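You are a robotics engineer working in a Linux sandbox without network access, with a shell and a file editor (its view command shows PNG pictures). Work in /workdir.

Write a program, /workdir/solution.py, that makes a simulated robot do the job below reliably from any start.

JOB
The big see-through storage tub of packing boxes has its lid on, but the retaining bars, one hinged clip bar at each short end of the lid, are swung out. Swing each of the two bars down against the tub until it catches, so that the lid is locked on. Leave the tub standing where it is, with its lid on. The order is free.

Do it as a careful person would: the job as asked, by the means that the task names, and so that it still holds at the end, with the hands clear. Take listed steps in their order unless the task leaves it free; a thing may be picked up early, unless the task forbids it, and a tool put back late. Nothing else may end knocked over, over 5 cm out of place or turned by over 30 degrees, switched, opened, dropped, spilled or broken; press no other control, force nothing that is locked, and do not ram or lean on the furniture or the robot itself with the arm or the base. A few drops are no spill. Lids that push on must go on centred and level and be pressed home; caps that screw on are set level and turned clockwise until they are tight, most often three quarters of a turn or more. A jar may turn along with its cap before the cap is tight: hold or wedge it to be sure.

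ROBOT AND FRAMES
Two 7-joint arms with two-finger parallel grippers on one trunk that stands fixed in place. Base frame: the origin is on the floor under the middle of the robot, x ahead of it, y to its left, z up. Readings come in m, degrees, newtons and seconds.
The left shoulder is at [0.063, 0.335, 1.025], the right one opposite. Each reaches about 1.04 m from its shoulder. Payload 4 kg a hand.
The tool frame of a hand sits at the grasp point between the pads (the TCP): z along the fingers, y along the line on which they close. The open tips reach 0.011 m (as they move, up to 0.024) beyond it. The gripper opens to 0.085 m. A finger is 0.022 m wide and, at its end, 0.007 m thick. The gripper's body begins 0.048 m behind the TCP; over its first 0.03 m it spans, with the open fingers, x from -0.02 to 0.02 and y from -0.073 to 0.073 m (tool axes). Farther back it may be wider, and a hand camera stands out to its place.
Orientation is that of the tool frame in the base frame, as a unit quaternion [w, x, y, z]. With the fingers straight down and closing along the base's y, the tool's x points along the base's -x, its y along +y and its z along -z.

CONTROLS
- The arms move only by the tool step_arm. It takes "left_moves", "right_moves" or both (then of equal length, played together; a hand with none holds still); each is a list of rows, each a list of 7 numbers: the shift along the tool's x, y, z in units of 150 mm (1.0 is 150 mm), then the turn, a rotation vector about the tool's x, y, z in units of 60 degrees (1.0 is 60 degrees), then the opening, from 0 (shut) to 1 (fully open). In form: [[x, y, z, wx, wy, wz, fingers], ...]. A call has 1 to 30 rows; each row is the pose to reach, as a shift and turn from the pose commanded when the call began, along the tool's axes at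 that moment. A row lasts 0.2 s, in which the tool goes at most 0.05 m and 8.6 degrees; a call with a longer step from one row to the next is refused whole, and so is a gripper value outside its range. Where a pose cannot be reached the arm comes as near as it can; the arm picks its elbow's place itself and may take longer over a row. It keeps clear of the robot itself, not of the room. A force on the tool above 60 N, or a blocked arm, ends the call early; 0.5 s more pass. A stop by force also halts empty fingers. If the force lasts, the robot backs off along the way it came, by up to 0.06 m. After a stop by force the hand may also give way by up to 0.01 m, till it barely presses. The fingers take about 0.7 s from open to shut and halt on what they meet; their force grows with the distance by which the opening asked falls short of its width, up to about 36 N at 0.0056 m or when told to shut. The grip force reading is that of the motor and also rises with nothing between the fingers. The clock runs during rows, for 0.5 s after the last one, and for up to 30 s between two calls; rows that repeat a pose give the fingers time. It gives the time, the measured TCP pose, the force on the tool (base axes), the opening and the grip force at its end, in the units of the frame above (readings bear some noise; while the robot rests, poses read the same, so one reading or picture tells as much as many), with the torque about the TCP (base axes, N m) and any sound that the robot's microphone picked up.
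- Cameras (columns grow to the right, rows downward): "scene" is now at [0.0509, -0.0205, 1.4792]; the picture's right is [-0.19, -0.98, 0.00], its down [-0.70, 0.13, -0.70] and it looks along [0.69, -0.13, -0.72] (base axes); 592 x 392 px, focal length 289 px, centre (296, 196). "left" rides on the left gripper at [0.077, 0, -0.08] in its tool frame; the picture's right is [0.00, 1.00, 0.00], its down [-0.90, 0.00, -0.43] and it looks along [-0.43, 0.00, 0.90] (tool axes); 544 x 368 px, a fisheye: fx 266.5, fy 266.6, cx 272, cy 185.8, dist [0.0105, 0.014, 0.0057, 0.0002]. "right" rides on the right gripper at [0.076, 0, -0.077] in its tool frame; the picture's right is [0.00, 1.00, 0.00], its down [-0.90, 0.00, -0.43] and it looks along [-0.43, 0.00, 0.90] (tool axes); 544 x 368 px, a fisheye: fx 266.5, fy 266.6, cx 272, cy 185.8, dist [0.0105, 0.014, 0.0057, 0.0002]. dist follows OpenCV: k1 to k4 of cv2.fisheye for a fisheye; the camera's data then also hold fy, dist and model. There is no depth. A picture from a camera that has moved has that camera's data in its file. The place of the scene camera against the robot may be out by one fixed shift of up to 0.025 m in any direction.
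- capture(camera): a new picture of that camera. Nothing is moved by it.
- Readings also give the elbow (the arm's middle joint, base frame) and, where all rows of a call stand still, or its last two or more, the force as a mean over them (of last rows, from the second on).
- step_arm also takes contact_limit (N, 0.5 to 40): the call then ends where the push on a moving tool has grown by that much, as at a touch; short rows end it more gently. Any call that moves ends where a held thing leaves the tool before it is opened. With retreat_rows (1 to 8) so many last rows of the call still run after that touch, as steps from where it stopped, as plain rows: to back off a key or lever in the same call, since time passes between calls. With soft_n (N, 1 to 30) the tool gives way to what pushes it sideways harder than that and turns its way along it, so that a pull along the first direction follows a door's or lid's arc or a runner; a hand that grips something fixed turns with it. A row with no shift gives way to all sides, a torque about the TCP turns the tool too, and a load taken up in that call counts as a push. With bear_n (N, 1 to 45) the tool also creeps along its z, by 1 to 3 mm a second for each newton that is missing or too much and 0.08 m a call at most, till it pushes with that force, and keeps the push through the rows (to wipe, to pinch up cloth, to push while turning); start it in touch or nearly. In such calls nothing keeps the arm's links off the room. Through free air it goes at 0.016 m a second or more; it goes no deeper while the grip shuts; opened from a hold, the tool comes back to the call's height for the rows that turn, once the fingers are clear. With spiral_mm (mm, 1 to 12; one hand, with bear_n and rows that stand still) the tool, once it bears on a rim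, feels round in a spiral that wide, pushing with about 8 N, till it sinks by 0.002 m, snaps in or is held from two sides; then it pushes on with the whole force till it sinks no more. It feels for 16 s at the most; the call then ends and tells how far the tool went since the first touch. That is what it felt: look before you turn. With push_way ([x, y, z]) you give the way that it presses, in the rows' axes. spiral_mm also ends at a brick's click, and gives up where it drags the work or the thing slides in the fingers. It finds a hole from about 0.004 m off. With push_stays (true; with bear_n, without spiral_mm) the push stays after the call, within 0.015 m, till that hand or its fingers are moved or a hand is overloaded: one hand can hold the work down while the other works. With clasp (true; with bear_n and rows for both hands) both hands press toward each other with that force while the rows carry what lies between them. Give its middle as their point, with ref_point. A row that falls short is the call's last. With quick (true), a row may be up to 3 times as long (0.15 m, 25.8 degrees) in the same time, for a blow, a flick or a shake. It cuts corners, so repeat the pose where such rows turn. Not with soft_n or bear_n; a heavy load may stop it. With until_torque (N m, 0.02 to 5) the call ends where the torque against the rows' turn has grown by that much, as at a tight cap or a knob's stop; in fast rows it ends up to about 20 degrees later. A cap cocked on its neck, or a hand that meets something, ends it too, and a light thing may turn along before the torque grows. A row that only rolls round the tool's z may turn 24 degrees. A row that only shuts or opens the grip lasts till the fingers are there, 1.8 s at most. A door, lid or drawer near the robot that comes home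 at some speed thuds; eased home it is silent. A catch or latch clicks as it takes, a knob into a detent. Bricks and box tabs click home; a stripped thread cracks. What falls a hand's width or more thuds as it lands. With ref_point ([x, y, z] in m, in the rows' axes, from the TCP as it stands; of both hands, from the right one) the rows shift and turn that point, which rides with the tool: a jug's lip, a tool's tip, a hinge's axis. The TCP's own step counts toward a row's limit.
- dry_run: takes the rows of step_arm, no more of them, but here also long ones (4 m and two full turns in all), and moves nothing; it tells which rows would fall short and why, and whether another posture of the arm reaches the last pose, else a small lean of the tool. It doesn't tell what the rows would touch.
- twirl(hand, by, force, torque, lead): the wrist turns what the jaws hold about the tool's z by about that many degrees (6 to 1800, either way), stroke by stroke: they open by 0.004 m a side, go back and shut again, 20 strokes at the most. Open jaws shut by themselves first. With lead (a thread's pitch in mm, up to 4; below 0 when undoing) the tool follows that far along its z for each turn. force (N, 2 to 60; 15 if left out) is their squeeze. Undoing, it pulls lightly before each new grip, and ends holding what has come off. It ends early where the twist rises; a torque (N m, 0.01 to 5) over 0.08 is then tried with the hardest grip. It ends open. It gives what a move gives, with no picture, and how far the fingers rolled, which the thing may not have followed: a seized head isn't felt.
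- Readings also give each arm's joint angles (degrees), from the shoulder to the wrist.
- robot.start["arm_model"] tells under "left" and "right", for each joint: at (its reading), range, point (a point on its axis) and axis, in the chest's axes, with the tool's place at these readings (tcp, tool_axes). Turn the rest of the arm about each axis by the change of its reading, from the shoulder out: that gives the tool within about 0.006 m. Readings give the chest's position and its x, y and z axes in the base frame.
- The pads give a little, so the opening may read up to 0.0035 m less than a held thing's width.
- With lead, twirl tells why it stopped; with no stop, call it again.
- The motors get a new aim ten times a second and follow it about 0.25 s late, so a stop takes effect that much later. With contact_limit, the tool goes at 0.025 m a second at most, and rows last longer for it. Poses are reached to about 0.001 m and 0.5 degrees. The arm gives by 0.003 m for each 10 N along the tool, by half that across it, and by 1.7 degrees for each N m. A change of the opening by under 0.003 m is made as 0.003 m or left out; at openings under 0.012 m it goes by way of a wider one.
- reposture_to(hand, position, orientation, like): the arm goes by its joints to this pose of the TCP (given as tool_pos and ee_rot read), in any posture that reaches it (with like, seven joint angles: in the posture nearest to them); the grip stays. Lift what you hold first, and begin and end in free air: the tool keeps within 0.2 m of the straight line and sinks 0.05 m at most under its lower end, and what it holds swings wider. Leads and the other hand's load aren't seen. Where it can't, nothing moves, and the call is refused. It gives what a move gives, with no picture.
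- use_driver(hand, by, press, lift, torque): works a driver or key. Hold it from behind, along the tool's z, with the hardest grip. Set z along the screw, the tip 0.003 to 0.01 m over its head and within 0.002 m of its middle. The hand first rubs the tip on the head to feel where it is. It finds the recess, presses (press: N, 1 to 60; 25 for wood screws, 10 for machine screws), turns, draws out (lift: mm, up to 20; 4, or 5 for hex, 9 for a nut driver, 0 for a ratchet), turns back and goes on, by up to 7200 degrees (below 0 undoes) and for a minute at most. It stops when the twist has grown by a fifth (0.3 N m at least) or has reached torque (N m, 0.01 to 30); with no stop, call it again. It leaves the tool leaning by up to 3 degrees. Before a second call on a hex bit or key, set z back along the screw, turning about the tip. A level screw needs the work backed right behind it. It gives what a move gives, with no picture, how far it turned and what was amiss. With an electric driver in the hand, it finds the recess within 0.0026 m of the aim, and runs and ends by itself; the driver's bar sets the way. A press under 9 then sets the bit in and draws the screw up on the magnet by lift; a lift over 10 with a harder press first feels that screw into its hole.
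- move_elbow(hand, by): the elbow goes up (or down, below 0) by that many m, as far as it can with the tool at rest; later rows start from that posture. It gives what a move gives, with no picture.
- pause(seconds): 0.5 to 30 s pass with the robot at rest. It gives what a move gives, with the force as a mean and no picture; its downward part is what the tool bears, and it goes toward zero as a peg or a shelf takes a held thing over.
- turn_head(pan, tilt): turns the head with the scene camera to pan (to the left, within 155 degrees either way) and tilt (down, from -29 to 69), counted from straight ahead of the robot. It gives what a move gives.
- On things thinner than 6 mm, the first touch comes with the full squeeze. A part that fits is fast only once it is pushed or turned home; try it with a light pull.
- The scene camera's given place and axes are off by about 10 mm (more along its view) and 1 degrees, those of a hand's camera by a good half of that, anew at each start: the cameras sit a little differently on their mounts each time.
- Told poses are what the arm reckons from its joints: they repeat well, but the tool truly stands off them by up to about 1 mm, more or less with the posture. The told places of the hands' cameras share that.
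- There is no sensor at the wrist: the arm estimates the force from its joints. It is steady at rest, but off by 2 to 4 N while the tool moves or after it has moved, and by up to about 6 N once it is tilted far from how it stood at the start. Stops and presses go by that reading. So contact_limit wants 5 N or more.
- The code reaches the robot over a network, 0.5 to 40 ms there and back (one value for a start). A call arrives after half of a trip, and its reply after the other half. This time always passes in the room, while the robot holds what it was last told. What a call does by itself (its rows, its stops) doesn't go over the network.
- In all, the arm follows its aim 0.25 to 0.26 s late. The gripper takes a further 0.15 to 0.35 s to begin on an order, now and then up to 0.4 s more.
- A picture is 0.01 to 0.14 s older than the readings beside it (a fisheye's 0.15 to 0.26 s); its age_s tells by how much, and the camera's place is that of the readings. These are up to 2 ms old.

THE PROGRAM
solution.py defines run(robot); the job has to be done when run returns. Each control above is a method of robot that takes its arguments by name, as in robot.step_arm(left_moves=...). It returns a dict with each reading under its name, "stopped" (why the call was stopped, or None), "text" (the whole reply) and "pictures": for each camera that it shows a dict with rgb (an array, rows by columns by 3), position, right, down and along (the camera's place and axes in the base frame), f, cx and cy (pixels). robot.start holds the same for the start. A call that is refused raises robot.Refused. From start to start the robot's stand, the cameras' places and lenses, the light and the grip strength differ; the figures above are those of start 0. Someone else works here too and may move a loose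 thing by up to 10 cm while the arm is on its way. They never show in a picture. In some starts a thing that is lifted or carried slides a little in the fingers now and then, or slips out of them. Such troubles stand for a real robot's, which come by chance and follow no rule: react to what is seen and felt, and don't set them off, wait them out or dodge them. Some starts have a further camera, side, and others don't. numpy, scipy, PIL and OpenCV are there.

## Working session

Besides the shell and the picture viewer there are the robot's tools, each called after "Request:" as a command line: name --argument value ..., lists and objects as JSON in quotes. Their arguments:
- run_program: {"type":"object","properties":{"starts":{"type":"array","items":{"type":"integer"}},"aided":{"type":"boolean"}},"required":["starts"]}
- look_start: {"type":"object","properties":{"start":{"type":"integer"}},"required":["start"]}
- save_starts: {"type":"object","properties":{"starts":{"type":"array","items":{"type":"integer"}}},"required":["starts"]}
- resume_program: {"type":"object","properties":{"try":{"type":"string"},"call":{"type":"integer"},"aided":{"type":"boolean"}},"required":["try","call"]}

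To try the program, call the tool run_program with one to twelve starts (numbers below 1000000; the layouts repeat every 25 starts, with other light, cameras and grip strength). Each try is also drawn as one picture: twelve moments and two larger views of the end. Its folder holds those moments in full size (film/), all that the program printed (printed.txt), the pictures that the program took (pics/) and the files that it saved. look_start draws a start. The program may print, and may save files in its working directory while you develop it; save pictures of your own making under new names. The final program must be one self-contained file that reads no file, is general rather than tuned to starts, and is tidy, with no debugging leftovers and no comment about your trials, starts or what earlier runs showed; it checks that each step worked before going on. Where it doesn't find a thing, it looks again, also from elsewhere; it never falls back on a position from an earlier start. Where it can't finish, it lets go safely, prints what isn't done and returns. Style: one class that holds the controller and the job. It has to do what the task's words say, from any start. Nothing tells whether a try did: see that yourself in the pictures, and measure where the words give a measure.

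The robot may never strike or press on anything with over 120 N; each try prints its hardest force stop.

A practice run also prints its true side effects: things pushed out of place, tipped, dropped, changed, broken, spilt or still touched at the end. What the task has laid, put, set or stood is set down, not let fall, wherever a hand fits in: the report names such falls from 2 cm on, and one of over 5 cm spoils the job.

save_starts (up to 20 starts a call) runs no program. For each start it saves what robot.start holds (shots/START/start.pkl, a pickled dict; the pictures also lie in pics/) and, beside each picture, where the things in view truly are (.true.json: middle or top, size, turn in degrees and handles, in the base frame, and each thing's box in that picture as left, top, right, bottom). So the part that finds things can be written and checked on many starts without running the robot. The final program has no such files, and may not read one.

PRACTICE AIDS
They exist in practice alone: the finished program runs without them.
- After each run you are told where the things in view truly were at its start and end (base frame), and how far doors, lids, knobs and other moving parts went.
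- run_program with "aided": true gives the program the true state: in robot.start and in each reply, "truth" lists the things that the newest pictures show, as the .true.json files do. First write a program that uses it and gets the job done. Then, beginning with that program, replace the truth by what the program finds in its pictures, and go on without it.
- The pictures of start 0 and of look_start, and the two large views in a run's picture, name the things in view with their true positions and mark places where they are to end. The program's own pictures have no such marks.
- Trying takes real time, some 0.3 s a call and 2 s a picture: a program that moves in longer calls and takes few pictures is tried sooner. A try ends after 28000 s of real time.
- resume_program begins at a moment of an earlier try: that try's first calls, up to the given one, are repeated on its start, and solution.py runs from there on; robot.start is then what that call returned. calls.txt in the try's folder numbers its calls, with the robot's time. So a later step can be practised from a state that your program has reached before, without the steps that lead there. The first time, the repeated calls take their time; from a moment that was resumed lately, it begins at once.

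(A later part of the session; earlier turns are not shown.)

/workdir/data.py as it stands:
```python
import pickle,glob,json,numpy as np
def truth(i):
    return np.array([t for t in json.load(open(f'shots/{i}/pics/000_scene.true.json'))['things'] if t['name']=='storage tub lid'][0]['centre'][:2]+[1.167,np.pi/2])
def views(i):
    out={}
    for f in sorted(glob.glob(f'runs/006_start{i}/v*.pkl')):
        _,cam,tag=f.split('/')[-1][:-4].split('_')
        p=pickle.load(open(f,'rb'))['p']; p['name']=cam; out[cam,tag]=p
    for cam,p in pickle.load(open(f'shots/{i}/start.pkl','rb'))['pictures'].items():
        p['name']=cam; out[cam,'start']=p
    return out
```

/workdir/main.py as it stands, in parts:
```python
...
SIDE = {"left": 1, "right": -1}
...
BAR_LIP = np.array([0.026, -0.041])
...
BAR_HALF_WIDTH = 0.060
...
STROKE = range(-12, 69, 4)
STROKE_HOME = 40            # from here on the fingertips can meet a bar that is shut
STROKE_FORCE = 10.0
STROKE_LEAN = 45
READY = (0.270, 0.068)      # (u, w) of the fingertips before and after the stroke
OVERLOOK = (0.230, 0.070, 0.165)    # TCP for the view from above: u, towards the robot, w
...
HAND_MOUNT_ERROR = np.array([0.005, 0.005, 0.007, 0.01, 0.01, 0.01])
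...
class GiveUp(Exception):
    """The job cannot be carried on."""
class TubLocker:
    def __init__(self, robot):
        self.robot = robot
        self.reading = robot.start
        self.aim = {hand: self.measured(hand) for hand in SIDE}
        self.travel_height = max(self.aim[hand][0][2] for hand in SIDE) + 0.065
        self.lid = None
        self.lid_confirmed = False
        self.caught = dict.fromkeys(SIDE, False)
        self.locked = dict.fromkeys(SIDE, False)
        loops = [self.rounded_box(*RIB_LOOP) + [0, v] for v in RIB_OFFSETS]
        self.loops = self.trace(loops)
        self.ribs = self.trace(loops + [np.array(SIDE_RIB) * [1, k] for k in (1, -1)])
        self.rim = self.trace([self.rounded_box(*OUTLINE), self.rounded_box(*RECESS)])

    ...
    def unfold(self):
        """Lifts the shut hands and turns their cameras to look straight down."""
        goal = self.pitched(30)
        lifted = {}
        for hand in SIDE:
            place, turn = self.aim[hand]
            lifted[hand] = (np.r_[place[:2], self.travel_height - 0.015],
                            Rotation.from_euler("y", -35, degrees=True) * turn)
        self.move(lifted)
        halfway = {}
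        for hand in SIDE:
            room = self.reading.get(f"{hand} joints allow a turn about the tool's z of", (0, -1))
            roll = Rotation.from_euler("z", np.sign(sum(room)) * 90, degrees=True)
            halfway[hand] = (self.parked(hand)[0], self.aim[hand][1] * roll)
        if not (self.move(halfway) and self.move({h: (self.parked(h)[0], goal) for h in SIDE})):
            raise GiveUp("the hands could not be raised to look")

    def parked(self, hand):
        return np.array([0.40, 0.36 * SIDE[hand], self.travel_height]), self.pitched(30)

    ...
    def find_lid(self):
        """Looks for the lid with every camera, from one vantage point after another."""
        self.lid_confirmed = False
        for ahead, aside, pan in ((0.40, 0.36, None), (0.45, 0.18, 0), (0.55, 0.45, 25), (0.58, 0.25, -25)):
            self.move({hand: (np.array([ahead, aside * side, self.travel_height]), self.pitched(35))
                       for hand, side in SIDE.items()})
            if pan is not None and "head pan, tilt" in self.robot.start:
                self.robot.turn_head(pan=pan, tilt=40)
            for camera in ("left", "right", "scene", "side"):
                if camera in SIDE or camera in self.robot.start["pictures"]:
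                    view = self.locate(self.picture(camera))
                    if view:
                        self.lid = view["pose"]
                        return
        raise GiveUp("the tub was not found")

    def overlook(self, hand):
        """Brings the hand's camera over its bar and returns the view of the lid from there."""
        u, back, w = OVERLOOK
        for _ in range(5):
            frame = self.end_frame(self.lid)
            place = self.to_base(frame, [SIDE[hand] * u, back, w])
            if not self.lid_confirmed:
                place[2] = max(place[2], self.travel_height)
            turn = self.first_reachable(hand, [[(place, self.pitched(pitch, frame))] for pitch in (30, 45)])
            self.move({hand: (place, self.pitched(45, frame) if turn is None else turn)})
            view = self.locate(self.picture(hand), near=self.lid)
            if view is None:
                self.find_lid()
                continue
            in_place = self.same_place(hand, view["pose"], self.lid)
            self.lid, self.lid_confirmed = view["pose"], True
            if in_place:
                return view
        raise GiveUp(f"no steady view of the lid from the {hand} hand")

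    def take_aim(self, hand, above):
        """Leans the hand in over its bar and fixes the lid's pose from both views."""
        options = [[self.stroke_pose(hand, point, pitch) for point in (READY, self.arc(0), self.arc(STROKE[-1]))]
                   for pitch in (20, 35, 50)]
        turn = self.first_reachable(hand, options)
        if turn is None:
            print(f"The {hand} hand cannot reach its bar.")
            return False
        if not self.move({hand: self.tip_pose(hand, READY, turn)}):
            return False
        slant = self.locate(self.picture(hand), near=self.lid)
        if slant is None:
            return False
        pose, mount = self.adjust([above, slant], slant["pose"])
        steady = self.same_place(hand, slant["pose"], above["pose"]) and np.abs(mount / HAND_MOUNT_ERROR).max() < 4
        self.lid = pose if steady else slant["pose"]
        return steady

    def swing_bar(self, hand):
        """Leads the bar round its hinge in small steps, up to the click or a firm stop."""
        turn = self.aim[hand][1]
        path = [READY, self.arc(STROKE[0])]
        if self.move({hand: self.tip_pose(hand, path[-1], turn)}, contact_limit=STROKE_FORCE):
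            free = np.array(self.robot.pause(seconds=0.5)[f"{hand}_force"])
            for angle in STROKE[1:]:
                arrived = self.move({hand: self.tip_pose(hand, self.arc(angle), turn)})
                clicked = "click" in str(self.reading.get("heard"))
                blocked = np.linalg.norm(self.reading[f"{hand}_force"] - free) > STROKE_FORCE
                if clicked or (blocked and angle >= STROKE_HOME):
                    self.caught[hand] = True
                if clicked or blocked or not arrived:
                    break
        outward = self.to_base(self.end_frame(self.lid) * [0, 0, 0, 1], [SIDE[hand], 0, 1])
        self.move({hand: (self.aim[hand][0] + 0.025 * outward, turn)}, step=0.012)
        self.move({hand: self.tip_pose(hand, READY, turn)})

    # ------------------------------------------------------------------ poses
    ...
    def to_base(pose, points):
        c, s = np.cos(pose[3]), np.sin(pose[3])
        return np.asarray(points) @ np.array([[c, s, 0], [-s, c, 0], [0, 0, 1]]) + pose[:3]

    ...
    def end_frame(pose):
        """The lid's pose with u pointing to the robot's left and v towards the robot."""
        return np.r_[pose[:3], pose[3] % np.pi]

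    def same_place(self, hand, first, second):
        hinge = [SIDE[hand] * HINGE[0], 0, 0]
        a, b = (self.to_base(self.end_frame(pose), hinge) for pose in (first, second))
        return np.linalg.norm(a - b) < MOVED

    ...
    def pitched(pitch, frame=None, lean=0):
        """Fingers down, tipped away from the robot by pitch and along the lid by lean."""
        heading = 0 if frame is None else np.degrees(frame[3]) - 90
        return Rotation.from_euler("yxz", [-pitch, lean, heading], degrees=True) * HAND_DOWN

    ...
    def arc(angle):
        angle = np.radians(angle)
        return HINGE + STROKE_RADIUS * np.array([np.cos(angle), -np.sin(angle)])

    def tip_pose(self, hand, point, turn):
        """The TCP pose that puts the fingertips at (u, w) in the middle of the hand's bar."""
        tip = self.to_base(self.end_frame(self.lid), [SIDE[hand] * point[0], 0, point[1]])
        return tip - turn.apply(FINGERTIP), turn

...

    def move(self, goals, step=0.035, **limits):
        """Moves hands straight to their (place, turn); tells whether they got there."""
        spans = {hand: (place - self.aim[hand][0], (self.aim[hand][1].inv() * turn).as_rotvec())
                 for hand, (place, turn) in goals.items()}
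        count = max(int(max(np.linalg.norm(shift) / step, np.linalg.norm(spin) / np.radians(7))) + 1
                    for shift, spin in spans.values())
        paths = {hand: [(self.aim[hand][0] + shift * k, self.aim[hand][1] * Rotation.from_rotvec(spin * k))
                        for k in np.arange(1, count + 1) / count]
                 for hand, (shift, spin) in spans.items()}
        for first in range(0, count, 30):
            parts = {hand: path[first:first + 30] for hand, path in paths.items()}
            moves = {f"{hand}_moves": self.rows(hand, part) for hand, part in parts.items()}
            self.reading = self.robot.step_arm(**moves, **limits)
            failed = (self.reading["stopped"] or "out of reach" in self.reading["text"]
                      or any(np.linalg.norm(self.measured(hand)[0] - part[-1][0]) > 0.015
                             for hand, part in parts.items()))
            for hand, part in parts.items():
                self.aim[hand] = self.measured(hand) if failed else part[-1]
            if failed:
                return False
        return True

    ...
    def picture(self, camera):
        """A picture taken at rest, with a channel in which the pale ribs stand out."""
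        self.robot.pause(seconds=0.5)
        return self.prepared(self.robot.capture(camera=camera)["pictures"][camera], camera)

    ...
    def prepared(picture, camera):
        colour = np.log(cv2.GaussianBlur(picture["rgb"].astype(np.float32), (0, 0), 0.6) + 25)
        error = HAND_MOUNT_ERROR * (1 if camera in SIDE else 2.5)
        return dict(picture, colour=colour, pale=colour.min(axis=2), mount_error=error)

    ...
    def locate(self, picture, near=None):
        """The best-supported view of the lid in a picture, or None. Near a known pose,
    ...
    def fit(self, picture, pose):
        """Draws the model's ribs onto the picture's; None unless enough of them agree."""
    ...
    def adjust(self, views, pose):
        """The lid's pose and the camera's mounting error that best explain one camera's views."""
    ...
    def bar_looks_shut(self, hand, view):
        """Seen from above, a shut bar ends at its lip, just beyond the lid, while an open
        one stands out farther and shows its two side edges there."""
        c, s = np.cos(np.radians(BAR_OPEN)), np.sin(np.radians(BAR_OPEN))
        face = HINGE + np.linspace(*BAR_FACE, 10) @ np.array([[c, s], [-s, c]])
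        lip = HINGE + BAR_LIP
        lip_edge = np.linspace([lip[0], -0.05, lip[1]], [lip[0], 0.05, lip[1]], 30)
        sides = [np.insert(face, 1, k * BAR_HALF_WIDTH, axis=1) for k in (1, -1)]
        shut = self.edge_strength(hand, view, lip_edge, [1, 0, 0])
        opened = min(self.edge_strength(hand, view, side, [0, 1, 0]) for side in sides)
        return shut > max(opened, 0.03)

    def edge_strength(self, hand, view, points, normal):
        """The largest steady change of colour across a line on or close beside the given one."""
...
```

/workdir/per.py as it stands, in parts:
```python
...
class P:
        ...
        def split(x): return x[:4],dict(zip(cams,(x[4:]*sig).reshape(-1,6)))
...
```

Request:
run_program --starts '[2,20,3,5,6,7,10,11]'

```text
start 2: the program ran to its end; ended at 106 s after 67 calls; force stops 0; side effects: none; picture: runs/009_start2/film.png
truly, at the start (base frame, m): storage tub's left clip middle [0.53, -0.24, 1.158], turned to 39.8 degrees (shut 0.0, open 40.0); storage tub's right clip middle [0.53, 0.241, 1.158], turned to 39.8 degrees (shut 0.0, open 40.0); dropped paper liner middle [0.514, 0.042, 1.167], its own corners [[0.544, 0.014, 1.167], [0.543, 0.073, 1.167], [0.484, 0.07, 1.167], [0.485, 0.011, 1.167]], 100% lying open; storage tub lid middle [0.53, 0.0, 1.153], turned 90.0 degrees; gift bag box middle [0.467, 0.038, 1.005], turned 90.0 degrees; storage tub middle [0.53, 0.0, 1.032], turned 90.0 degrees; sticker box middle [0.586, 0.112, 1.007], turned 90.0 degrees; cake case box middle [0.558, -0.024, 1.015], turned 90.0 degrees; ribbon box middle [0.49, -0.136, 1.01], turned 90.0 degrees; twist tie box middle [0.62, -0.067, 1.0], turned 90.0 degrees
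truly, at the end (base frame, m): storage tub's left clip middle [0.53, -0.227, 1.143], turned to 0.1 degrees (shut 0.0, open 40.0); storage tub's right clip middle [0.53, 0.227, 1.143], turned to 0.0 degrees (shut 0.0, open 40.0); dropped paper liner middle [0.514, 0.042, 1.167], its own corners [[0.544, 0.014, 1.167], [0.543, 0.073, 1.167], [0.484, 0.07, 1.167], [0.485, 0.011, 1.167]], 100% lying open; ribbon box middle [0.49, -0.136, 1.01], turned 90.0 degrees; kettle lid middle [0.76, 0.345, 1.125], turned to -0.0 degrees (shut 0.0, open 82.0); storage tub lid middle [0.53, 0.0, 1.153], turned 90.0 degrees; sticker box middle [0.586, 0.112, 1.007], turned 90.0 degrees
truly, parts that move: storage tub's left clip turns from 0 (shut) to 40 (open) degrees: 39.8 at the start, 0.1 to 39.9 on the way, 0.1 at the end; storage tub's right clip turns from 0 (shut) to 40 (open) degrees: 39.8 at the start, 0 to 39.8 on the way, 0 at the end; kettle lid turns from 0 (shut) to 82 (open) degrees: -0 at the start, -0 to -0 on the way, -0 at the end; kettle switch turns from 0 (shut) to 14 (open) degrees: 0 at the start, 0 to 0 on the way, 0 at the end; tap spout turns from 0 (shut) to 60 (open) degrees: 0 at the start, 0 to 0 on the way, 0 at the end
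The bar on the robot's left is locked.
The bar on the robot's right is locked.
492/47 636/58 538/39 [left [531.1, 1.4, 1164.9, 89.9] True 40] 688/80 633/66 [right [527.1, 0.1, 1167.1, 90.3] True 44] 624/58 690/79

start 20: the program ran to its end; ended at 111 s after 67 calls; force stops 0; side effects: none; picture: runs/009_start20/film.png
truly, at the start (base frame, m): storage tub's left clip middle [0.53, -0.24, 1.158], turned to 39.8 degrees (shut 0.0, open 40.0); storage tub's right clip middle [0.53, 0.24, 1.158], turned to 39.8 degrees (shut 0.0, open 40.0); dropped paper liner middle [0.514, 0.042, 1.167], its own corners [[0.544, 0.014, 1.167], [0.543, 0.072, 1.167], [0.485, 0.07, 1.167], [0.485, 0.011, 1.167]], 100% lying open; storage tub lid middle [0.53, 0.0, 1.153], turned 90.0 degrees; gift bag box middle [0.467, 0.038, 1.005], turned 90.0 degrees; storage tub middle [0.53, 0.0, 1.032], turned 90.0 degrees; sticker box middle [0.586, 0.112, 1.007], turned 90.0 degrees; cake case box middle [0.558, -0.024, 1.015], turned 90.0 degrees; ribbon box middle [0.49, -0.136, 1.01], turned 90.0 degrees; twist tie box middle [0.62, -0.067, 1.0], turned 90.0 degrees
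truly, at the end (base frame, m): storage tub's left clip middle [0.53, -0.227, 1.143], turned to 0.1 degrees (shut 0.0, open 40.0); storage tub's right clip middle [0.53, 0.227, 1.143], turned to 0.0 degrees (shut 0.0, open 40.0); dropped paper liner middle [0.514, 0.042, 1.167], its own corners [[0.544, 0.014, 1.167], [0.543, 0.072, 1.167], [0.485, 0.07, 1.167], [0.485, 0.011, 1.167]], 100% lying open; ribbon box middle [0.49, -0.137, 1.01], turned 90.0 degrees; kettle lid middle [0.761, 0.345, 1.125], turned to -0.0 degrees (shut 0.0, open 82.0); storage tub lid middle [0.53, 0.0, 1.153], turned 90.0 degrees; sticker box middle [0.586, 0.112, 1.007], turned 90.0 degrees
truly, parts that move: storage tub's left clip turns from 0 (shut) to 40 (open) degrees: 39.8 at the start, 0.1 to 39.9 on the way, 0.1 at the end; storage tub's right clip turns from 0 (shut) to 40 (open) degrees: 39.8 at the start, 0 to 39.8 on the way, 0 at the end; kettle lid turns from 0 (shut) to 82 (open) degrees: -0 at the start, -0 to -0 on the way, -0 at the end; kettle switch turns from 0 (shut) to 14 (open) degrees: 0 at the start, 0 to 0 on the way, 0 at the end; tap spout turns from 0 (shut) to 60 (open) degrees: 0 at the start, 0 to 0 on the way, 0 at the end
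The bar on the robot's left is locked.
The bar on the robot's right is locked.
528/52 632/56 501/34 [left [529.4, -1.8, 1165.7, 89.7] True 40] 696/80 634/62 [right [530.0, -1.4, 1163.8, 90.0] True 44] 610/51 695/80

start 3: the program ran to its end; ended at 111 s after 67 calls; force stops 0; side effects: none; picture: runs/009_start3/film.png
truly, at the start (base frame, m): storage tub's left clip middle [0.53, -0.29, 1.158], turned to 39.8 degrees (shut 0.0, open 40.0); storage tub's right clip middle [0.53, 0.191, 1.158], turned to 39.8 degrees (shut 0.0, open 40.0); dropped paper liner middle [0.514, -0.008, 1.167], its own corners [[0.544, -0.036, 1.167], [0.543, 0.023, 1.167], [0.484, 0.02, 1.167], [0.485, -0.039, 1.167]], 100% lying open; storage tub lid middle [0.53, -0.05, 1.153], turned 90.0 degrees; gift bag box middle [0.467, -0.012, 1.005], turned 90.0 degrees; storage tub middle [0.53, -0.05, 1.032], turned 90.0 degrees; sticker box middle [0.586, 0.062, 1.007], turned 90.0 degrees; cake case box middle [0.558, -0.074, 1.015], turned 90.0 degrees; ribbon box middle [0.49, -0.186, 1.01], turned 90.0 degrees; twist tie box middle [0.62, -0.117, 1.0], turned 90.0 degrees
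truly, at the end (base frame, m): storage tub's left clip middle [0.53, -0.277, 1.143], turned to 0.1 degrees (shut 0.0, open 40.0); storage tub's right clip middle [0.53, 0.177, 1.143], turned to 0.0 degrees (shut 0.0, open 40.0); ribbon box middle [0.49, -0.186, 1.01], turned 90.0 degrees; storage tub lid middle [0.53, -0.05, 1.153], turned 90.0 degrees; dropped paper liner middle [0.514, -0.008, 1.167], its own corners [[0.544, -0.035, 1.167], [0.543, 0.023, 1.167], [0.484, 0.02, 1.167], [0.485, -0.039, 1.167]], 100% lying open; kettle lid middle [0.76, 0.295, 1.125], turned to -0.0 degrees (shut 0.0, open 82.0)
truly, parts that move: storage tub's left clip turns from 0 (shut) to 40 (open) degrees: 39.8 at the start, 0.1 to 39.9 on the way, 0.1 at the end; storage tub's right clip turns from 0 (shut) to 40 (open) degrees: 39.8 at the start, 0 to 39.8 on the way, 0 at the end; kettle lid turns from 0 (shut) to 82 (open) degrees: -0 at the start, -0 to -0 on the way, -0 at the end; kettle switch turns from 0 (shut) to 14 (open) degrees: 0 at the start, 0 to 0 on the way, 0 at the end; tap spout turns from 0 (shut) to 60 (open) degrees: 0 at the start, 0 to 0 on the way, 0 at the end
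The bar on the robot's left is locked.
The bar on the robot's right is locked.
360/33 639/59 546/43 [left [525.6, -48.6, 1165.1, 89.3] True 44] 681/73 604/50 [right [539.8, -50.2, 1166.1, 89.0] True 40] 636/63 690/80

start 5: the program ran to its end; ended at 107 s after 67 calls; force stops 0; side effects: none; picture: runs/009_start5/film.png
truly, at the start (base frame, m): storage tub's left clip middle [0.53, -0.24, 1.158], turned to 39.8 degrees (shut 0.0, open 40.0); storage tub's right clip middle [0.53, 0.24, 1.158], turned to 39.8 degrees (shut 0.0, open 40.0); dropped paper liner middle [0.514, 0.042, 1.167], its own corners [[0.544, 0.014, 1.167], [0.543, 0.072, 1.167], [0.485, 0.07, 1.167], [0.485, 0.011, 1.167]], 100% lying open; storage tub lid middle [0.53, 0.0, 1.153], turned 90.0 degrees; gift bag box middle [0.467, 0.038, 1.005], turned 90.0 degrees; storage tub middle [0.53, 0.0, 1.032], turned 90.0 degrees; sticker box middle [0.586, 0.112, 1.007], turned 90.0 degrees; cake case box middle [0.558, -0.024, 1.015], turned 90.0 degrees; ribbon box middle [0.49, -0.136, 1.01], turned 90.0 degrees; twist tie box middle [0.62, -0.067, 1.0], turned 90.0 degrees
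truly, at the end (base frame, m): storage tub's left clip middle [0.53, -0.227, 1.143], turned to 0.1 degrees (shut 0.0, open 40.0); storage tub's right clip middle [0.53, 0.227, 1.143], turned to 0.0 degrees (shut 0.0, open 40.0); dropped paper liner middle [0.514, 0.042, 1.167], its own corners [[0.544, 0.014, 1.167], [0.543, 0.072, 1.167], [0.485, 0.07, 1.167], [0.485, 0.011, 1.167]], 100% lying open; ribbon box middle [0.49, -0.136, 1.01], turned 90.0 degrees; kettle lid middle [0.761, 0.345, 1.125], turned to -0.0 degrees (shut 0.0, open 82.0); storage tub lid middle [0.53, 0.0, 1.153], turned 90.0 degrees; sticker box middle [0.586, 0.112, 1.007], turned 90.0 degrees
truly, parts that move: storage tub's left clip turns from 0 (shut) to 40 (open) degrees: 39.8 at the start, 0.1 to 39.9 on the way, 0.1 at the end; storage tub's right clip turns from 0 (shut) to 40 (open) degrees: 39.8 at the start, 0 to 39.8 on the way, 0 at the end; kettle lid turns from 0 (shut) to 82 (open) degrees: -0 at the start, -0 to -0 on the way, -0 at the end; kettle switch turns from 0 (shut) to 14 (open) degrees: 0 at the start, 0 to 0 on the way, 0 at the end; tap spout turns from 0 (shut) to 60 (open) degrees: 0 at the start, 0 to 0 on the way, 0 at the end
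The bar on the robot's left is locked.
The bar on the robot's right is locked.
470/41 629/56 505/31 [left [531.0, -1.4, 1166.8, 89.5] True 40] 691/80 609/49 [right [529.3, -1.3, 1165.6, 90.0] True 44] 625/55 690/80

start 6: the program ran to its end; ended at 106 s after 67 calls; force stops 0; side effects: none; picture: runs/009_start6/film.png
truly, at the start (base frame, m): storage tub's left clip middle [0.53, -0.29, 1.158], turned to 39.8 degrees (shut 0.0, open 40.0); storage tub's right clip middle [0.53, 0.19, 1.158], turned to 39.8 degrees (shut 0.0, open 40.0); dropped paper liner middle [0.514, -0.008, 1.167], its own corners [[0.544, -0.036, 1.167], [0.543, 0.022, 1.167], [0.485, 0.02, 1.167], [0.485, -0.039, 1.167]], 100% lying open; storage tub lid middle [0.53, -0.05, 1.153], turned 90.0 degrees; gift bag box middle [0.467, -0.012, 1.005], turned 90.0 degrees; storage tub middle [0.53, -0.05, 1.032], turned 90.0 degrees; sticker box middle [0.586, 0.062, 1.007], turned 90.0 degrees; cake case box middle [0.558, -0.074, 1.015], turned 90.0 degrees; ribbon box middle [0.49, -0.186, 1.01], turned 90.0 degrees
truly, at the end (base frame, m): storage tub's left clip middle [0.53, -0.277, 1.143], turned to 0.1 degrees (shut 0.0, open 40.0); storage tub's right clip middle [0.53, 0.177, 1.143], turned to 0.0 degrees (shut 0.0, open 40.0); ribbon box middle [0.49, -0.186, 1.01], turned 90.0 degrees; storage tub lid middle [0.53, -0.05, 1.153], turned 90.0 degrees; dropped paper liner middle [0.514, -0.008, 1.167], its own corners [[0.544, -0.036, 1.167], [0.543, 0.022, 1.167], [0.485, 0.02, 1.167], [0.485, -0.039, 1.167]], 100% lying open; kettle lid middle [0.761, 0.295, 1.125], turned to -0.0 degrees (shut 0.0, open 82.0)
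truly, parts that move: storage tub's left clip turns from 0 (shut) to 40 (open) degrees: 39.8 at the start, 0.1 to 39.9 on the way, 0.1 at the end; storage tub's right clip turns from 0 (shut) to 40 (open) degrees: 39.8 at the start, 0 to 39.8 on the way, 0 at the end; kettle lid turns from 0 (shut) to 82 (open) degrees: -0 at the start, -0 to -0 on the way, -0 at the end; kettle switch turns from 0 (shut) to 14 (open) degrees: 0 at the start, 0 to 0 on the way, 0 at the end; tap spout turns from 0 (shut) to 60 (open) degrees: 0 at the start, 0 to 0 on the way, 0 at the end
The bar on the robot's left is locked.
The bar on the robot's right is locked.
311/29 632/59 529/39 [left [533.3, -51.3, 1166.8, 90.0] True 40] 693/80 643/64 [right [532.0, -50.2, 1166.1, 90.2] True 44] 622/55 694/80

start 7: the program ran to its end; ended at 109 s after 66 calls; force stops 0; side effects: none; picture: runs/009_start7/film.png
truly, at the start (base frame, m): storage tub's left clip middle [0.58, -0.24, 1.158], turned to 39.8 degrees (shut 0.0, open 40.0); storage tub's right clip middle [0.58, 0.241, 1.158], turned to 39.8 degrees (shut 0.0, open 40.0); dropped paper liner middle [0.564, 0.042, 1.167], its own corners [[0.594, 0.015, 1.167], [0.593, 0.073, 1.167], [0.534, 0.07, 1.167], [0.535, 0.011, 1.167]], 100% lying open; storage tub lid middle [0.58, 0.0, 1.153], turned 90.0 degrees; gift bag box middle [0.517, 0.038, 1.005], turned 90.0 degrees; storage tub middle [0.58, 0.0, 1.032], turned 90.0 degrees; sticker box middle [0.636, 0.112, 1.007], turned 90.0 degrees; cake case box middle [0.608, -0.024, 1.015], turned 90.0 degrees; ribbon box middle [0.54, -0.136, 1.01], turned 90.0 degrees; twist tie box middle [0.67, -0.067, 1.0], turned 90.0 degrees
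truly, at the end (base frame, m): storage tub's left clip middle [0.58, -0.227, 1.143], turned to 0.1 degrees (shut 0.0, open 40.0); storage tub's right clip middle [0.58, 0.227, 1.143], turned to 0.0 degrees (shut 0.0, open 40.0); dropped paper liner middle [0.564, 0.042, 1.167], its own corners [[0.594, 0.015, 1.167], [0.593, 0.073, 1.167], [0.534, 0.07, 1.167], [0.535, 0.011, 1.167]], 100% lying open; ribbon box middle [0.54, -0.136, 1.01], turned 90.0 degrees; storage tub lid middle [0.58, 0.0, 1.153], turned 90.0 degrees
truly, parts that move: storage tub's left clip turns from 0 (shut) to 40 (open) degrees: 39.8 at the start, 0.1 to 39.9 on the way, 0.1 at the end; storage tub's right clip turns from 0 (shut) to 40 (open) degrees: 39.8 at the start, 0 to 39.8 on the way, 0 at the end; kettle lid turns from 0 (shut) to 82 (open) degrees: -0 at the start, -0 to -0 on the way, -0 at the end; kettle switch turns from 0 (shut) to 14 (open) degrees: 0 at the start, 0 to 0 on the way, 0 at the end; tap spout turns from 0 (shut) to 60 (open) degrees: 0 at the start, 0 to 0 on the way, 0 at the end
The bar on the robot's left is locked.
The bar on the robot's right is locked.
502/49 635/53 544/41 [left [580.2, 0.2, 1166.0, 89.9] True 40] 687/80 598/51 [right [579.3, 0.1, 1166.6, 90.2] True 40] 628/57 691/80

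start 10: the program ran to its end; ended at 108 s after 67 calls; force stops 0; side effects: none; picture: runs/009_start10/film.png
truly, at the start (base frame, m): storage tub's left clip middle [0.58, -0.24, 1.158], turned to 39.8 degrees (shut 0.0, open 40.0); storage tub's right clip middle [0.58, 0.24, 1.158], turned to 39.8 degrees (shut 0.0, open 40.0); dropped paper liner middle [0.564, 0.042, 1.167], its own corners [[0.594, 0.014, 1.167], [0.593, 0.072, 1.167], [0.535, 0.07, 1.167], [0.535, 0.011, 1.167]], 100% lying open; storage tub lid middle [0.58, 0.0, 1.153], turned 90.0 degrees; gift bag box middle [0.517, 0.038, 1.005], turned 90.0 degrees; storage tub middle [0.58, 0.0, 1.032], turned 90.0 degrees; sticker box middle [0.636, 0.112, 1.007], turned 90.0 degrees; cake case box middle [0.608, -0.024, 1.015], turned 90.0 degrees; ribbon box middle [0.54, -0.136, 1.01], turned 90.0 degrees
truly, at the end (base frame, m): storage tub's left clip middle [0.58, -0.227, 1.143], turned to 0.1 degrees (shut 0.0, open 40.0); storage tub's right clip middle [0.58, 0.227, 1.143], turned to 0.0 degrees (shut 0.0, open 40.0); dropped paper liner middle [0.564, 0.042, 1.167], its own corners [[0.594, 0.014, 1.167], [0.593, 0.072, 1.167], [0.535, 0.07, 1.167], [0.535, 0.011, 1.167]], 100% lying open; ribbon box middle [0.54, -0.137, 1.01], turned 90.0 degrees; storage tub lid middle [0.58, 0.0, 1.153], turned 90.0 degrees
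truly, parts that move: storage tub's left clip turns from 0 (shut) to 40 (open) degrees: 39.8 at the start, 0.1 to 39.9 on the way, 0.1 at the end; storage tub's right clip turns from 0 (shut) to 40 (open) degrees: 39.8 at the start, 0 to 39.8 on the way, 0 at the end; kettle lid turns from 0 (shut) to 82 (open) degrees: -0 at the start, -0 to -0 on the way, -0 at the end; kettle switch turns from 0 (shut) to 14 (open) degrees: 0 at the start, 0 to 0 on the way, 0 at the end; tap spout turns from 0 (shut) to 60 (open) degrees: 0 at the start, 0 to 0 on the way, 0 at the end
The bar on the robot's left is locked.
The bar on the robot's right is locked.
502/50 638/57 536/38 [left [576.3, -0.4, 1167.3, 90.0] True 40] 693/80 650/65 [right [582.8, -0.7, 1164.6, 90.3] True 44] 632/59 694/80

start 11: the program ran to its end; ended at 105 s after 67 calls; force stops 0; side effects: none; picture: runs/009_start11/film.png
truly, at the start (base frame, m): storage tub's left clip middle [0.53, -0.24, 1.158], turned to 39.8 degrees (shut 0.0, open 40.0); storage tub's right clip middle [0.53, 0.24, 1.158], turned to 39.8 degrees (shut 0.0, open 40.0); dropped paper liner middle [0.514, 0.042, 1.167], its own corners [[0.544, 0.014, 1.167], [0.543, 0.072, 1.167], [0.485, 0.07, 1.167], [0.485, 0.011, 1.167]], 100% lying open; storage tub lid middle [0.53, 0.0, 1.153], turned 90.0 degrees; gift bag box middle [0.467, 0.038, 1.005], turned 90.0 degrees; storage tub middle [0.53, 0.0, 1.032], turned 90.0 degrees; sticker box middle [0.586, 0.112, 1.007], turned 90.0 degrees; cake case box middle [0.558, -0.024, 1.015], turned 90.0 degrees; ribbon box middle [0.49, -0.136, 1.01], turned 90.0 degrees; twist tie box middle [0.62, -0.067, 1.0], turned 90.0 degrees
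truly, at the end (base frame, m): storage tub's left clip middle [0.53, -0.227, 1.143], turned to 0.1 degrees (shut 0.0, open 40.0); storage tub's right clip middle [0.53, 0.227, 1.143], turned to 0.0 degrees (shut 0.0, open 40.0); dropped paper liner middle [0.514, 0.042, 1.167], its own corners [[0.544, 0.014, 1.167], [0.543, 0.072, 1.167], [0.485, 0.07, 1.167], [0.485, 0.011, 1.167]], 100% lying open; ribbon box middle [0.49, -0.136, 1.01], turned 90.0 degrees; kettle lid middle [0.761, 0.345, 1.125], turned to -0.0 degrees (shut 0.0, open 82.0); storage tub lid middle [0.53, 0.0, 1.153], turned 90.0 degrees; sticker box middle [0.586, 0.112, 1.007], turned 90.0 degrees
truly, parts that move: storage tub's left clip turns from 0 (shut) to 40 (open) degrees: 39.8 at the start, 0.1 to 39.9 on the way, 0.1 at the end; storage tub's right clip turns from 0 (shut) to 40 (open) degrees: 39.8 at the start, 0 to 39.8 on the way, 0 at the end; kettle lid turns from 0 (shut) to 82 (open) degrees: -0 at the start, -0 to -0 on the way, -0 at the end; kettle switch turns from 0 (shut) to 14 (open) degrees: 0 at the start, 0 to 0 on the way, 0 at the end; tap spout turns from 0 (shut) to 60 (open) degrees: 0 at the start, 0 to 0 on the way, 0 at the end
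The bar on the robot's left is locked.
The bar on the robot's right is locked.
483/46 644/61 545/44 [left [527.7, 1.3, 1165.5, 90.0] True 44] 693/79 622/48 [right [530.8, 0.7, 1166.1, 90.2] True 40] 630/60 694/80
```

```bash
cd /workdir && cat > t9.py <<'E'
import sys,glob,pickle,os,numpy as np
import main as S
class R: start=pickle.load(open('shots/0/start.pkl','rb'))
s=S.TubLocker(R)
def load(pattern='runs/009_start*'):
    out=[]
    for d in sorted(glob.glob(pattern)):
        for n,h,shut in((2,'left',0),(4,'right',0),(6,'left',1),(7,'right',1)):
            L=pickle.load(open(f'{d}/loc{n:02d}.pkl','rb'))
            v=s.fit(s.prepared(L['pic'],h),L['pose'])
            out.append((d.split('start')[1],h,shut,v))
    return out
if __name__=='__main__':
    for i,h,shut,v in load():
        c,sn=np.cos(np.radians(40)),np.sin(np.radians(40))
        face = S.HINGE + np.linspace(*S.BAR_FACE, 10) @ np.array([[c, sn], [-sn, c]])
        lip = S.HINGE + S.BAR_LIP
        lip_edge = np.linspace([lip[0], -0.05, lip[1]], [lip[0], 0.05, lip[1]], 30)
        sides = [np.insert(face, 1, k * S.BAR_HALF_WIDTH, axis=1) for k in (1, -1)]
        lo=S.HINGE+S.BAR_LIP@np.array([[c, sn], [-sn, c]])
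        ol=np.linspace([lo[0], -0.05, lo[1]], [lo[0], 0.05, lo[1]], 30)
        print(i,h,shut,s.bar_looks_shut(h,v),np.round([s.edge_strength(h,v,lip_edge,[1,0,0]),s.edge_strength(h,v,ol,[1,0,0])]+[s.edge_strength(h,v,x,[0,1,0]) for x in sides],3))
E
python t9.py | sort -k3,3 -k2,2
```

```text
10 left 0 False [0.038 0.338 0.44  0.251]
11 left 0 False [0.046 0.366 0.382 0.298]
2 left 0 True [0.057 0.393 0.034 0.295]
20 left 0 True [0.049 0.325 0.013 0.274]
3 left 0 False [0.065 0.427 0.213 0.259]
5 left 0 False [0.038 0.249 1.502 0.235]
6 left 0 False [0.044 0.353 0.836 0.266]
7 left 0 False [0.039 0.317 0.281 0.223]
10 right 0 False [0.03  0.318 0.615 0.49 ]
11 right 0 False [0.034 0.173 0.355 0.412]
2 right 0 False [0.049 0.479 0.583 0.48 ]
20 right 0 False [0.032 0.334 0.635 0.215]
3 right 0 False [0.039 0.196 0.542 0.437]
5 right 0 False [0.032 0.195 0.254 0.341]
6 right 0 False [0.033 0.183 0.555 0.489]
7 right 0 False [0.046 0.266 0.263 0.427]
10 left 1 True [0.139 0.027 0.011 0.04 ]
11 left 1 True [0.143 0.03  0.573 0.037]
2 left 1 True [0.222 0.038 0.06  0.043]
20 left 1 True [0.156 0.031 0.132 0.031]
3 left 1 True [0.232 0.042 0.03  0.032]
5 left 1 True [0.119 0.034 1.017 0.053]
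6 left 1 True [0.153 0.038 0.662 0.05 ]
7 left 1 True [0.154 0.028 0.021 0.035]
10 right 1 True [0.307 0.744 0.211 0.015]
11 right 1 True [0.289 0.664 0.006 0.018]
2 right 1 True [0.294 0.636 0.006 0.016]
20 right 1 True [0.094 0.519 0.695 0.008]
3 right 1 True [0.29  0.571 0.008 0.014]
5 right 1 True [0.225 0.554 0.727 0.002]
6 right 1 True [0.295 0.811 1.896 0.017]
7 right 1 True [0.29  0.554 0.348 0.009]
```

```bash
cd /workdir && cat > t10.py <<'E'
import sys,glob,pickle,numpy as np,cv2
import main as S
from data import truth
np.set_printoptions(precision=1,suppress=True,linewidth=170)
class R: start=pickle.load(open('shots/0/start.pkl','rb'))
s=S.TubLocker(R)
blur,noise,gain=map(float,sys.argv[1:4])
rng=np.random.default_rng(0)
def deg(p):
    im=p['rgb'].astype(np.float32)*gain
    if blur: im=cv2.GaussianBlur(im,(0,0),blur)
    return dict(p,rgb=np.clip(im+rng.normal(0,noise,im.shape),0,255).astype(np.uint8))
for d in sorted(glob.glob('runs/009_start*')):
    i=int(d.split('start')[1]); T=truth(i); line=f'{i:3d}'
    for h,ns in(('left',(2,3)),('right',(4,5))):
        vs=[]
        for n in ns:
            L=pickle.load(open(f'{d}/loc{n:02d}.pkl','rb'))
            vs.append(s.locate(s.prepared(deg(L['pic']),h),L['near']))
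        line+=' | '+' '.join(f"{v['support']}/{v['crosswise']}" if v else 'None' for v in vs)
        if all(vs):
            q,m=s.adjust(vs,vs[1]['pose']); line+=f" {(s.end_frame(q)-T)*[1000,1000,1000,57.3]} {np.abs(m/S.HAND_MOUNT_ERROR).max():.1f}"
        if vs[0]: line+=f" above {(s.end_frame(vs[0]['pose'])-T)[:3]*1000}"
    print(line,flush=True)
E
(OMP_NUM_THREADS=1 python t10.py 0.8 3 1 > o1.txt &  OMP_NUM_THREADS=1 python t10.py 0 5 1.35 > o2.txt; wait); cat o1.txt; echo; cat o2.txt
```

```text
 10 | 618/52 502/29 [-3.7 -0.1  0.3  0. ] 0.8 above [-1.6  3.3  5.5] | 688/80 598/47 [ 2.7 -0.7 -2.4  0.3] 0.9 above [ 2.  -1.2  1.9]
 11 | 620/53 492/32 [-2.4  1.1 -1.3 -0. ] 0.7 above [-1.5  4.  -4.2] | 683/79 563/35 [ 1.   0.8 -0.8  0.2] 1.3 above [0.1 5.  8.8]
  2 | 620/53 472/29 [ 1.   1.4 -1.9 -0.1] 0.5 above [ 1.6  3.3 -5.4] | 671/78 595/52 [-3.  -0.  -0.1  0.3] 1.1 above [ 0.1 -3.2  4.4]
 20 | 600/44 435/23 [-0.4 -1.8 -1.3 -0.3] 1.7 above [  3.5   2.2 -13.6] | 691/80 587/47 [ 0.3 -1.2 -3.  -0. ] 1.7 above [  3.   -3.5 -14.7]
  3 | 623/55 510/35 [-4.2  1.4 -1.7 -0.7] 0.7 above [-3.9  4.7  1.2] | 671/73 557/40 [ 9.9 -0.1 -0.7 -1. ] 1.4 above [5.8 0.6 9.9]
  5 | 589/48 441/21 [ 1.1 -1.7  0.1 -0.4] 1.2 above [ 4.1 -0.  -8.4] | 664/79 558/39 [-0.8 -1.1 -1.3  0. ] 1.3 above [-2.8 -1.9 -8.2]
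  6 | 620/55 495/28 [ 3.2 -1.5 -0.1 -0. ] 1.3 above [4.  0.9 2.6] | 687/80 603/54 [ 2.1 -0.  -0.8  0.2] 1.2 above [ 2.9  0.2 -8.9]
  7 | 621/48 475/26 [ 0.1  0.2 -0.8 -0.1] 0.8 above [0.2 1.8 4.8] | 655/79 539/41 [-0.4  0.1 -0.4  0.2] 1.7 above [ 4.4 -4.6 -8.9]

 10 | 642/59 540/39 [-3.6 -0.4  0.3  0. ] 0.8 above [-1.5  3.4  5.7] | 693/80 648/63 [ 2.6 -0.8 -2.4  0.3] 0.9 above [ 2.1 -1.3  1.7]
 11 | 645/61 552/47 [-2.4  1.3 -1.6 -0. ] 0.8 above [-1.6  4.  -4.4] | 694/79 623/54 [ 0.9  0.7 -0.9  0.2] 1.3 above [0.1 4.9 8.7]
  2 | 638/58 545/37 [ 1.   1.4 -2.  -0.1] 0.5 above [ 1.7  3.4 -5.3] | 689/80 641/66 [-3.1 -0.   0.   0.3] 1.0 above [ 0.1 -3.3  4.3]
 20 | 632/56 510/36 [-0.6 -1.8 -1.5 -0.3] 1.7 above [  3.5   2.1 -13.5] | 594/75 632/61 [-0.  -1.5 -3.3  0. ] 1.7 above [  3.   -3.6 -14.9]
  3 | 642/60 547/43 [-4.2  1.3 -1.8 -0.7] 0.7 above [-3.7  4.8  1.1] | 678/73 600/52 [ 9.7 -0.2 -0.9 -1. ] 1.5 above [5.8 0.4 9.8]
  5 | 622/52 509/34 [ 0.9 -1.5 -0.  -0.5] 1.2 above [ 4.1  0.1 -8.6] | 671/80 610/49 [-0.8 -1.5 -1.5  0. ] 1.3 above [-2.8 -2.1 -8.6]
  6 | 631/59 542/41 [ 3.2 -1.2 -0.4 -0.1] 1.3 above [4.2 1.  2.4] | 697/80 646/65 [ 1.9 -0.2 -0.9  0.2] 1.2 above [ 2.9 -0.2 -9.3]
  7 | 638/56 537/40 [ 0.3  0.1 -1.1 -0.1] 0.8 above [0.2 1.8 4.7] | 682/80 603/51 [-0.6  0.  -0.5  0.2] 1.7 above [ 4.5 -4.7 -9. ]
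```

```bash
cd /workdir && python - <<'E'
s=open('main.py').read()
def rep(a,b):
    global s
    assert s.count(a)==1,(s.count(a),a)
    s=s.replace(a,b)
rep('''one stands out farther and shows its two side edges there."""''','''one stands out farther and shows a side edge there. The edge away from the robot
        is the one that the fingers never hide."""''')
rep('''        sides = [np.insert(face, 1, k * BAR_HALF_WIDTH, axis=1) for k in (1, -1)]
        shut = self.edge_strength(hand, view, lip_edge, [1, 0, 0])
        opened = min(self.edge_strength(hand, view, side, [0, 1, 0]) for side in sides)
''','''        side_edge = np.insert(face, 1, -BAR_HALF_WIDTH, axis=1)
        shut = self.edge_strength(hand, view, lip_edge, [1, 0, 0])
        opened = self.edge_strength(hand, view, side_edge, [0, 1, 0])
''')
rep('''        self.lid_confirmed = False
        self.caught =''','''        self.lid_confirmed = False
        self.clicked = False
        self.caught =''')
rep('''        if not self.move({hand: self.tip_pose(hand, READY, turn)}):
            return False
        slant = self.locate(self.picture(hand), near=self.lid)
        if slant is None:
            return False
        pose, mount = self.adjust([above, slant], slant["pose"])
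        steady = self.same_place(hand, slant["pose"], above["pose"]) and np.abs(mount / HAND_MOUNT_ERROR).max() < 4
        self.lid = pose if steady else slant["pose"]
        return steady
''','''        for lift in (0, 0.04, 0.08):
            self.travel({hand: self.tip_pose(hand, READY + [0, lift], turn)})
            slant = self.locate(self.picture(hand), near=self.lid)
            if slant:
                break
        else:
            return False
        pose, mount = self.adjust([above, slant], slant["pose"])
        plausible = np.abs(mount / HAND_MOUNT_ERROR).max() < 4
        if not (plausible and self.same_place(hand, slant["pose"], above["pose"])):
            self.lid = slant["pose"]
            return False
        self.lid = pose
        return self.travel({hand: self.tip_pose(hand, READY, turn)})
''')
rep('''        path = [READY, self.arc(STROKE[0])]
        if self.move({hand: self.tip_pose(hand, path[-1], turn)}, contact_limit=STROKE_FORCE):
''','''        self.clicked = False
        if self.move({hand: self.tip_pose(hand, self.arc(STROKE[0]), turn)}, contact_limit=STROKE_FORCE):
''')
rep('''                clicked = "click" in str(self.reading.get("heard"))
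                blocked = np.linalg.norm(self.reading[f"{hand}_force"] - free) > STROKE_FORCE
                if clicked or (blocked and angle >= STROKE_HOME):
                    self.caught[hand] = True
                if clicked or blocked or not arrived:
                    break
''','''                blocked = np.linalg.norm(self.reading[f"{hand}_force"] - free) > STROKE_FORCE
                if blocked and angle >= STROKE_HOME:
                    self.caught[hand] = True
                if self.clicked or blocked or not arrived:
                    break
''')
rep('''        self.move({hand: (self.aim[hand][0] + 0.025 * outward, turn)}, step=0.012)
        self.move({hand: self.tip_pose(hand, READY, turn)})
''','''        self.travel({hand: (self.aim[hand][0] + 0.025 * outward, turn)}, step=0.012)
        self.travel({hand: self.tip_pose(hand, READY, turn)})
        self.caught[hand] |= self.clicked
''')
rep('''            self.reading = self.robot.step_arm(**moves, **limits)
''','''            self.reading = self.robot.step_arm(**moves, **limits)
            self.clicked |= "click" in str(self.reading.get("heard"))
''')
rep('''    def move(self, goals, step=0.035, **limits):''','''    def travel(self, goals, **pace):
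        """A move through free air, in which nothing may be met."""
        arrived = self.move(goals, **pace)
        if self.reading["stopped"]:
            raise GiveUp(f"a hand was held up on its way ({self.reading['stopped']})")
        return arrived

    def move(self, goals, step=0.035, **limits):''')
rep('''        self.move(lifted)
''','''        self.travel(lifted)
''')
rep('''        if not (self.move(halfway) and self.move({h: (self.parked(h)[0], goal) for h in SIDE})):''',
'''        if not (self.travel(halfway) and self.travel({hand: self.parked(hand) for hand in SIDE})):''')
rep('''        goal = self.pitched(30)
''','')
rep('''            self.move({hand: (np.array([ahead, aside * side, self.travel_height]), self.pitched(35))
                       for hand, side in SIDE.items()})''','''            self.travel({hand: (np.array([ahead, aside * side, self.travel_height]), self.pitched(35))
                         for hand, side in SIDE.items()})''')
rep('''            self.move({hand: (place, self.pitched(45, frame) if turn is None else turn)})''','''            self.travel({hand: (place, self.pitched(45, frame) if turn is None else turn)})''')
rep('''READY = (0.270, 0.068)      # (u, w)''','''READY = np.array([0.270, 0.068])    # (u, w)''')
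open('main.py','w').write(s)
E
python t9.py | awk '{print $3,$4}' | sort | uniq -c; cat runs/005_start1/printed.txt | grep -i -m3 "reach" | cut -c1-300; grep -rh "stopped" runs/00[345]*/printed.txt | sort | uniq -c | head
```

```text
     16 0 False
     16 1 True
      1 (-0.02, 0.22, 1.33, 30, 0, 180) t 12.2 stopped None
      1 (-0.02, 0.22, 1.33, 30, 0, 180) t 31.8 stopped None
      1 (-0.02, 0.22, 1.33, 30, 0, 180) t 7.5 stopped None
      1 (-0.03, 0.26, 1.3, 35, 0, 90) t 9.0 stopped None
      1 (-0.06, 0.25, 1.23, 30, 0, 180) t 13.6 stopped None
      1 (-0.08, 0.26, 1.31, 35, 0, 90) t 4.3 stopped None
      1 (-0.08, 0.28, 1.25, 45, 0, 180) t 14.8 stopped None
      1 (-0.1, 0.3, 1.16, 45, 0, 180) t 15.9 stopped None
      1 (-0.1, 0.32, 1.2, 35, 0, 10) t 5.0 stopped None
      1 (-0.12, 0.33, 1.3, 35, 0, 10) t 6.2 stopped None
```

```bash
cd /workdir && python - <<'E'
import pickle
plans={
 12:dict(left=[(-.10,0,0),(.10,0,0),(-.03,0,0)],right=[(-.015,0,0),(-.05,0,0)]),
 13:dict(left=[(.007,0,.007)],right=[(-.007,0,-.007)]),
 14:dict(left=[(.007,0,-.007)],right=[(-.007,0,.007)]),
 15:dict(left=[(0,-.10,0),(-.02,.10,0),(0,-.066,0)],right=[(0,.10,0),(.02,0,0),(0,-.05,0)]),
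 17:dict(left=['again'],right=['again']),
}
t={tuple(round(float(x),4) for x in pickle.load(open(f'shots/{i}/start.pkl','rb'))['left_tool_pos']):p for i,p in plans.items()}
open('dbg2.py','w').write('''

PLANS=%r
class Dbg(TubLocker):
    def swing_bar(self, hand):
        off = self.plan[hand].pop(0) if self.plan[hand] else (0,0,0)
        again = off == 'again'
        if again: off=(0,0,0)
        keep = self.lid
        f = self.end_frame(self.lid)
        self.lid = np.r_[self.to_base(f,[SIDE[hand]*off[0],off[1],off[2]]),f[3]]
        self.travel({hand: self.tip_pose(hand, READY, self.aim[hand][1])})
        self.peak=0
        super().swing_bar(hand)
        self.log.append(f"[{hand} {off} caught {self.caught[hand]} click {self.clicked} at {self.last} F {self.peak:.0f}]")
        if again: self.caught[hand]=False
    peak=0
    def move(self, goals, **k):
        r=super().move(goals,**k)
        self.peak=max(self.peak,*[np.linalg.norm(self.reading[h+'_force']) for h in goals])
        return r
    def arc(self, angle):
        self.last = angle
        return super().arc(angle)
def run(robot):
    d = Dbg(robot); d.log = []
    d.plan=PLANS[min(PLANS,key=lambda k:np.linalg.norm(np.array(k)-robot.start['left_tool_pos']))]
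    d.run(); print(*d.log)
'''%t)
print(list(t))
E
cat main.py dbg2.py > solution.py
```

```text
[(0.3596, 0.1115, 1.2648), (0.3511, 0.1352, 1.2648), (0.3322, 0.1768, 1.2653), (0.3471, 0.1457, 1.2645), (0.3316, 0.1775, 1.2645)]
```

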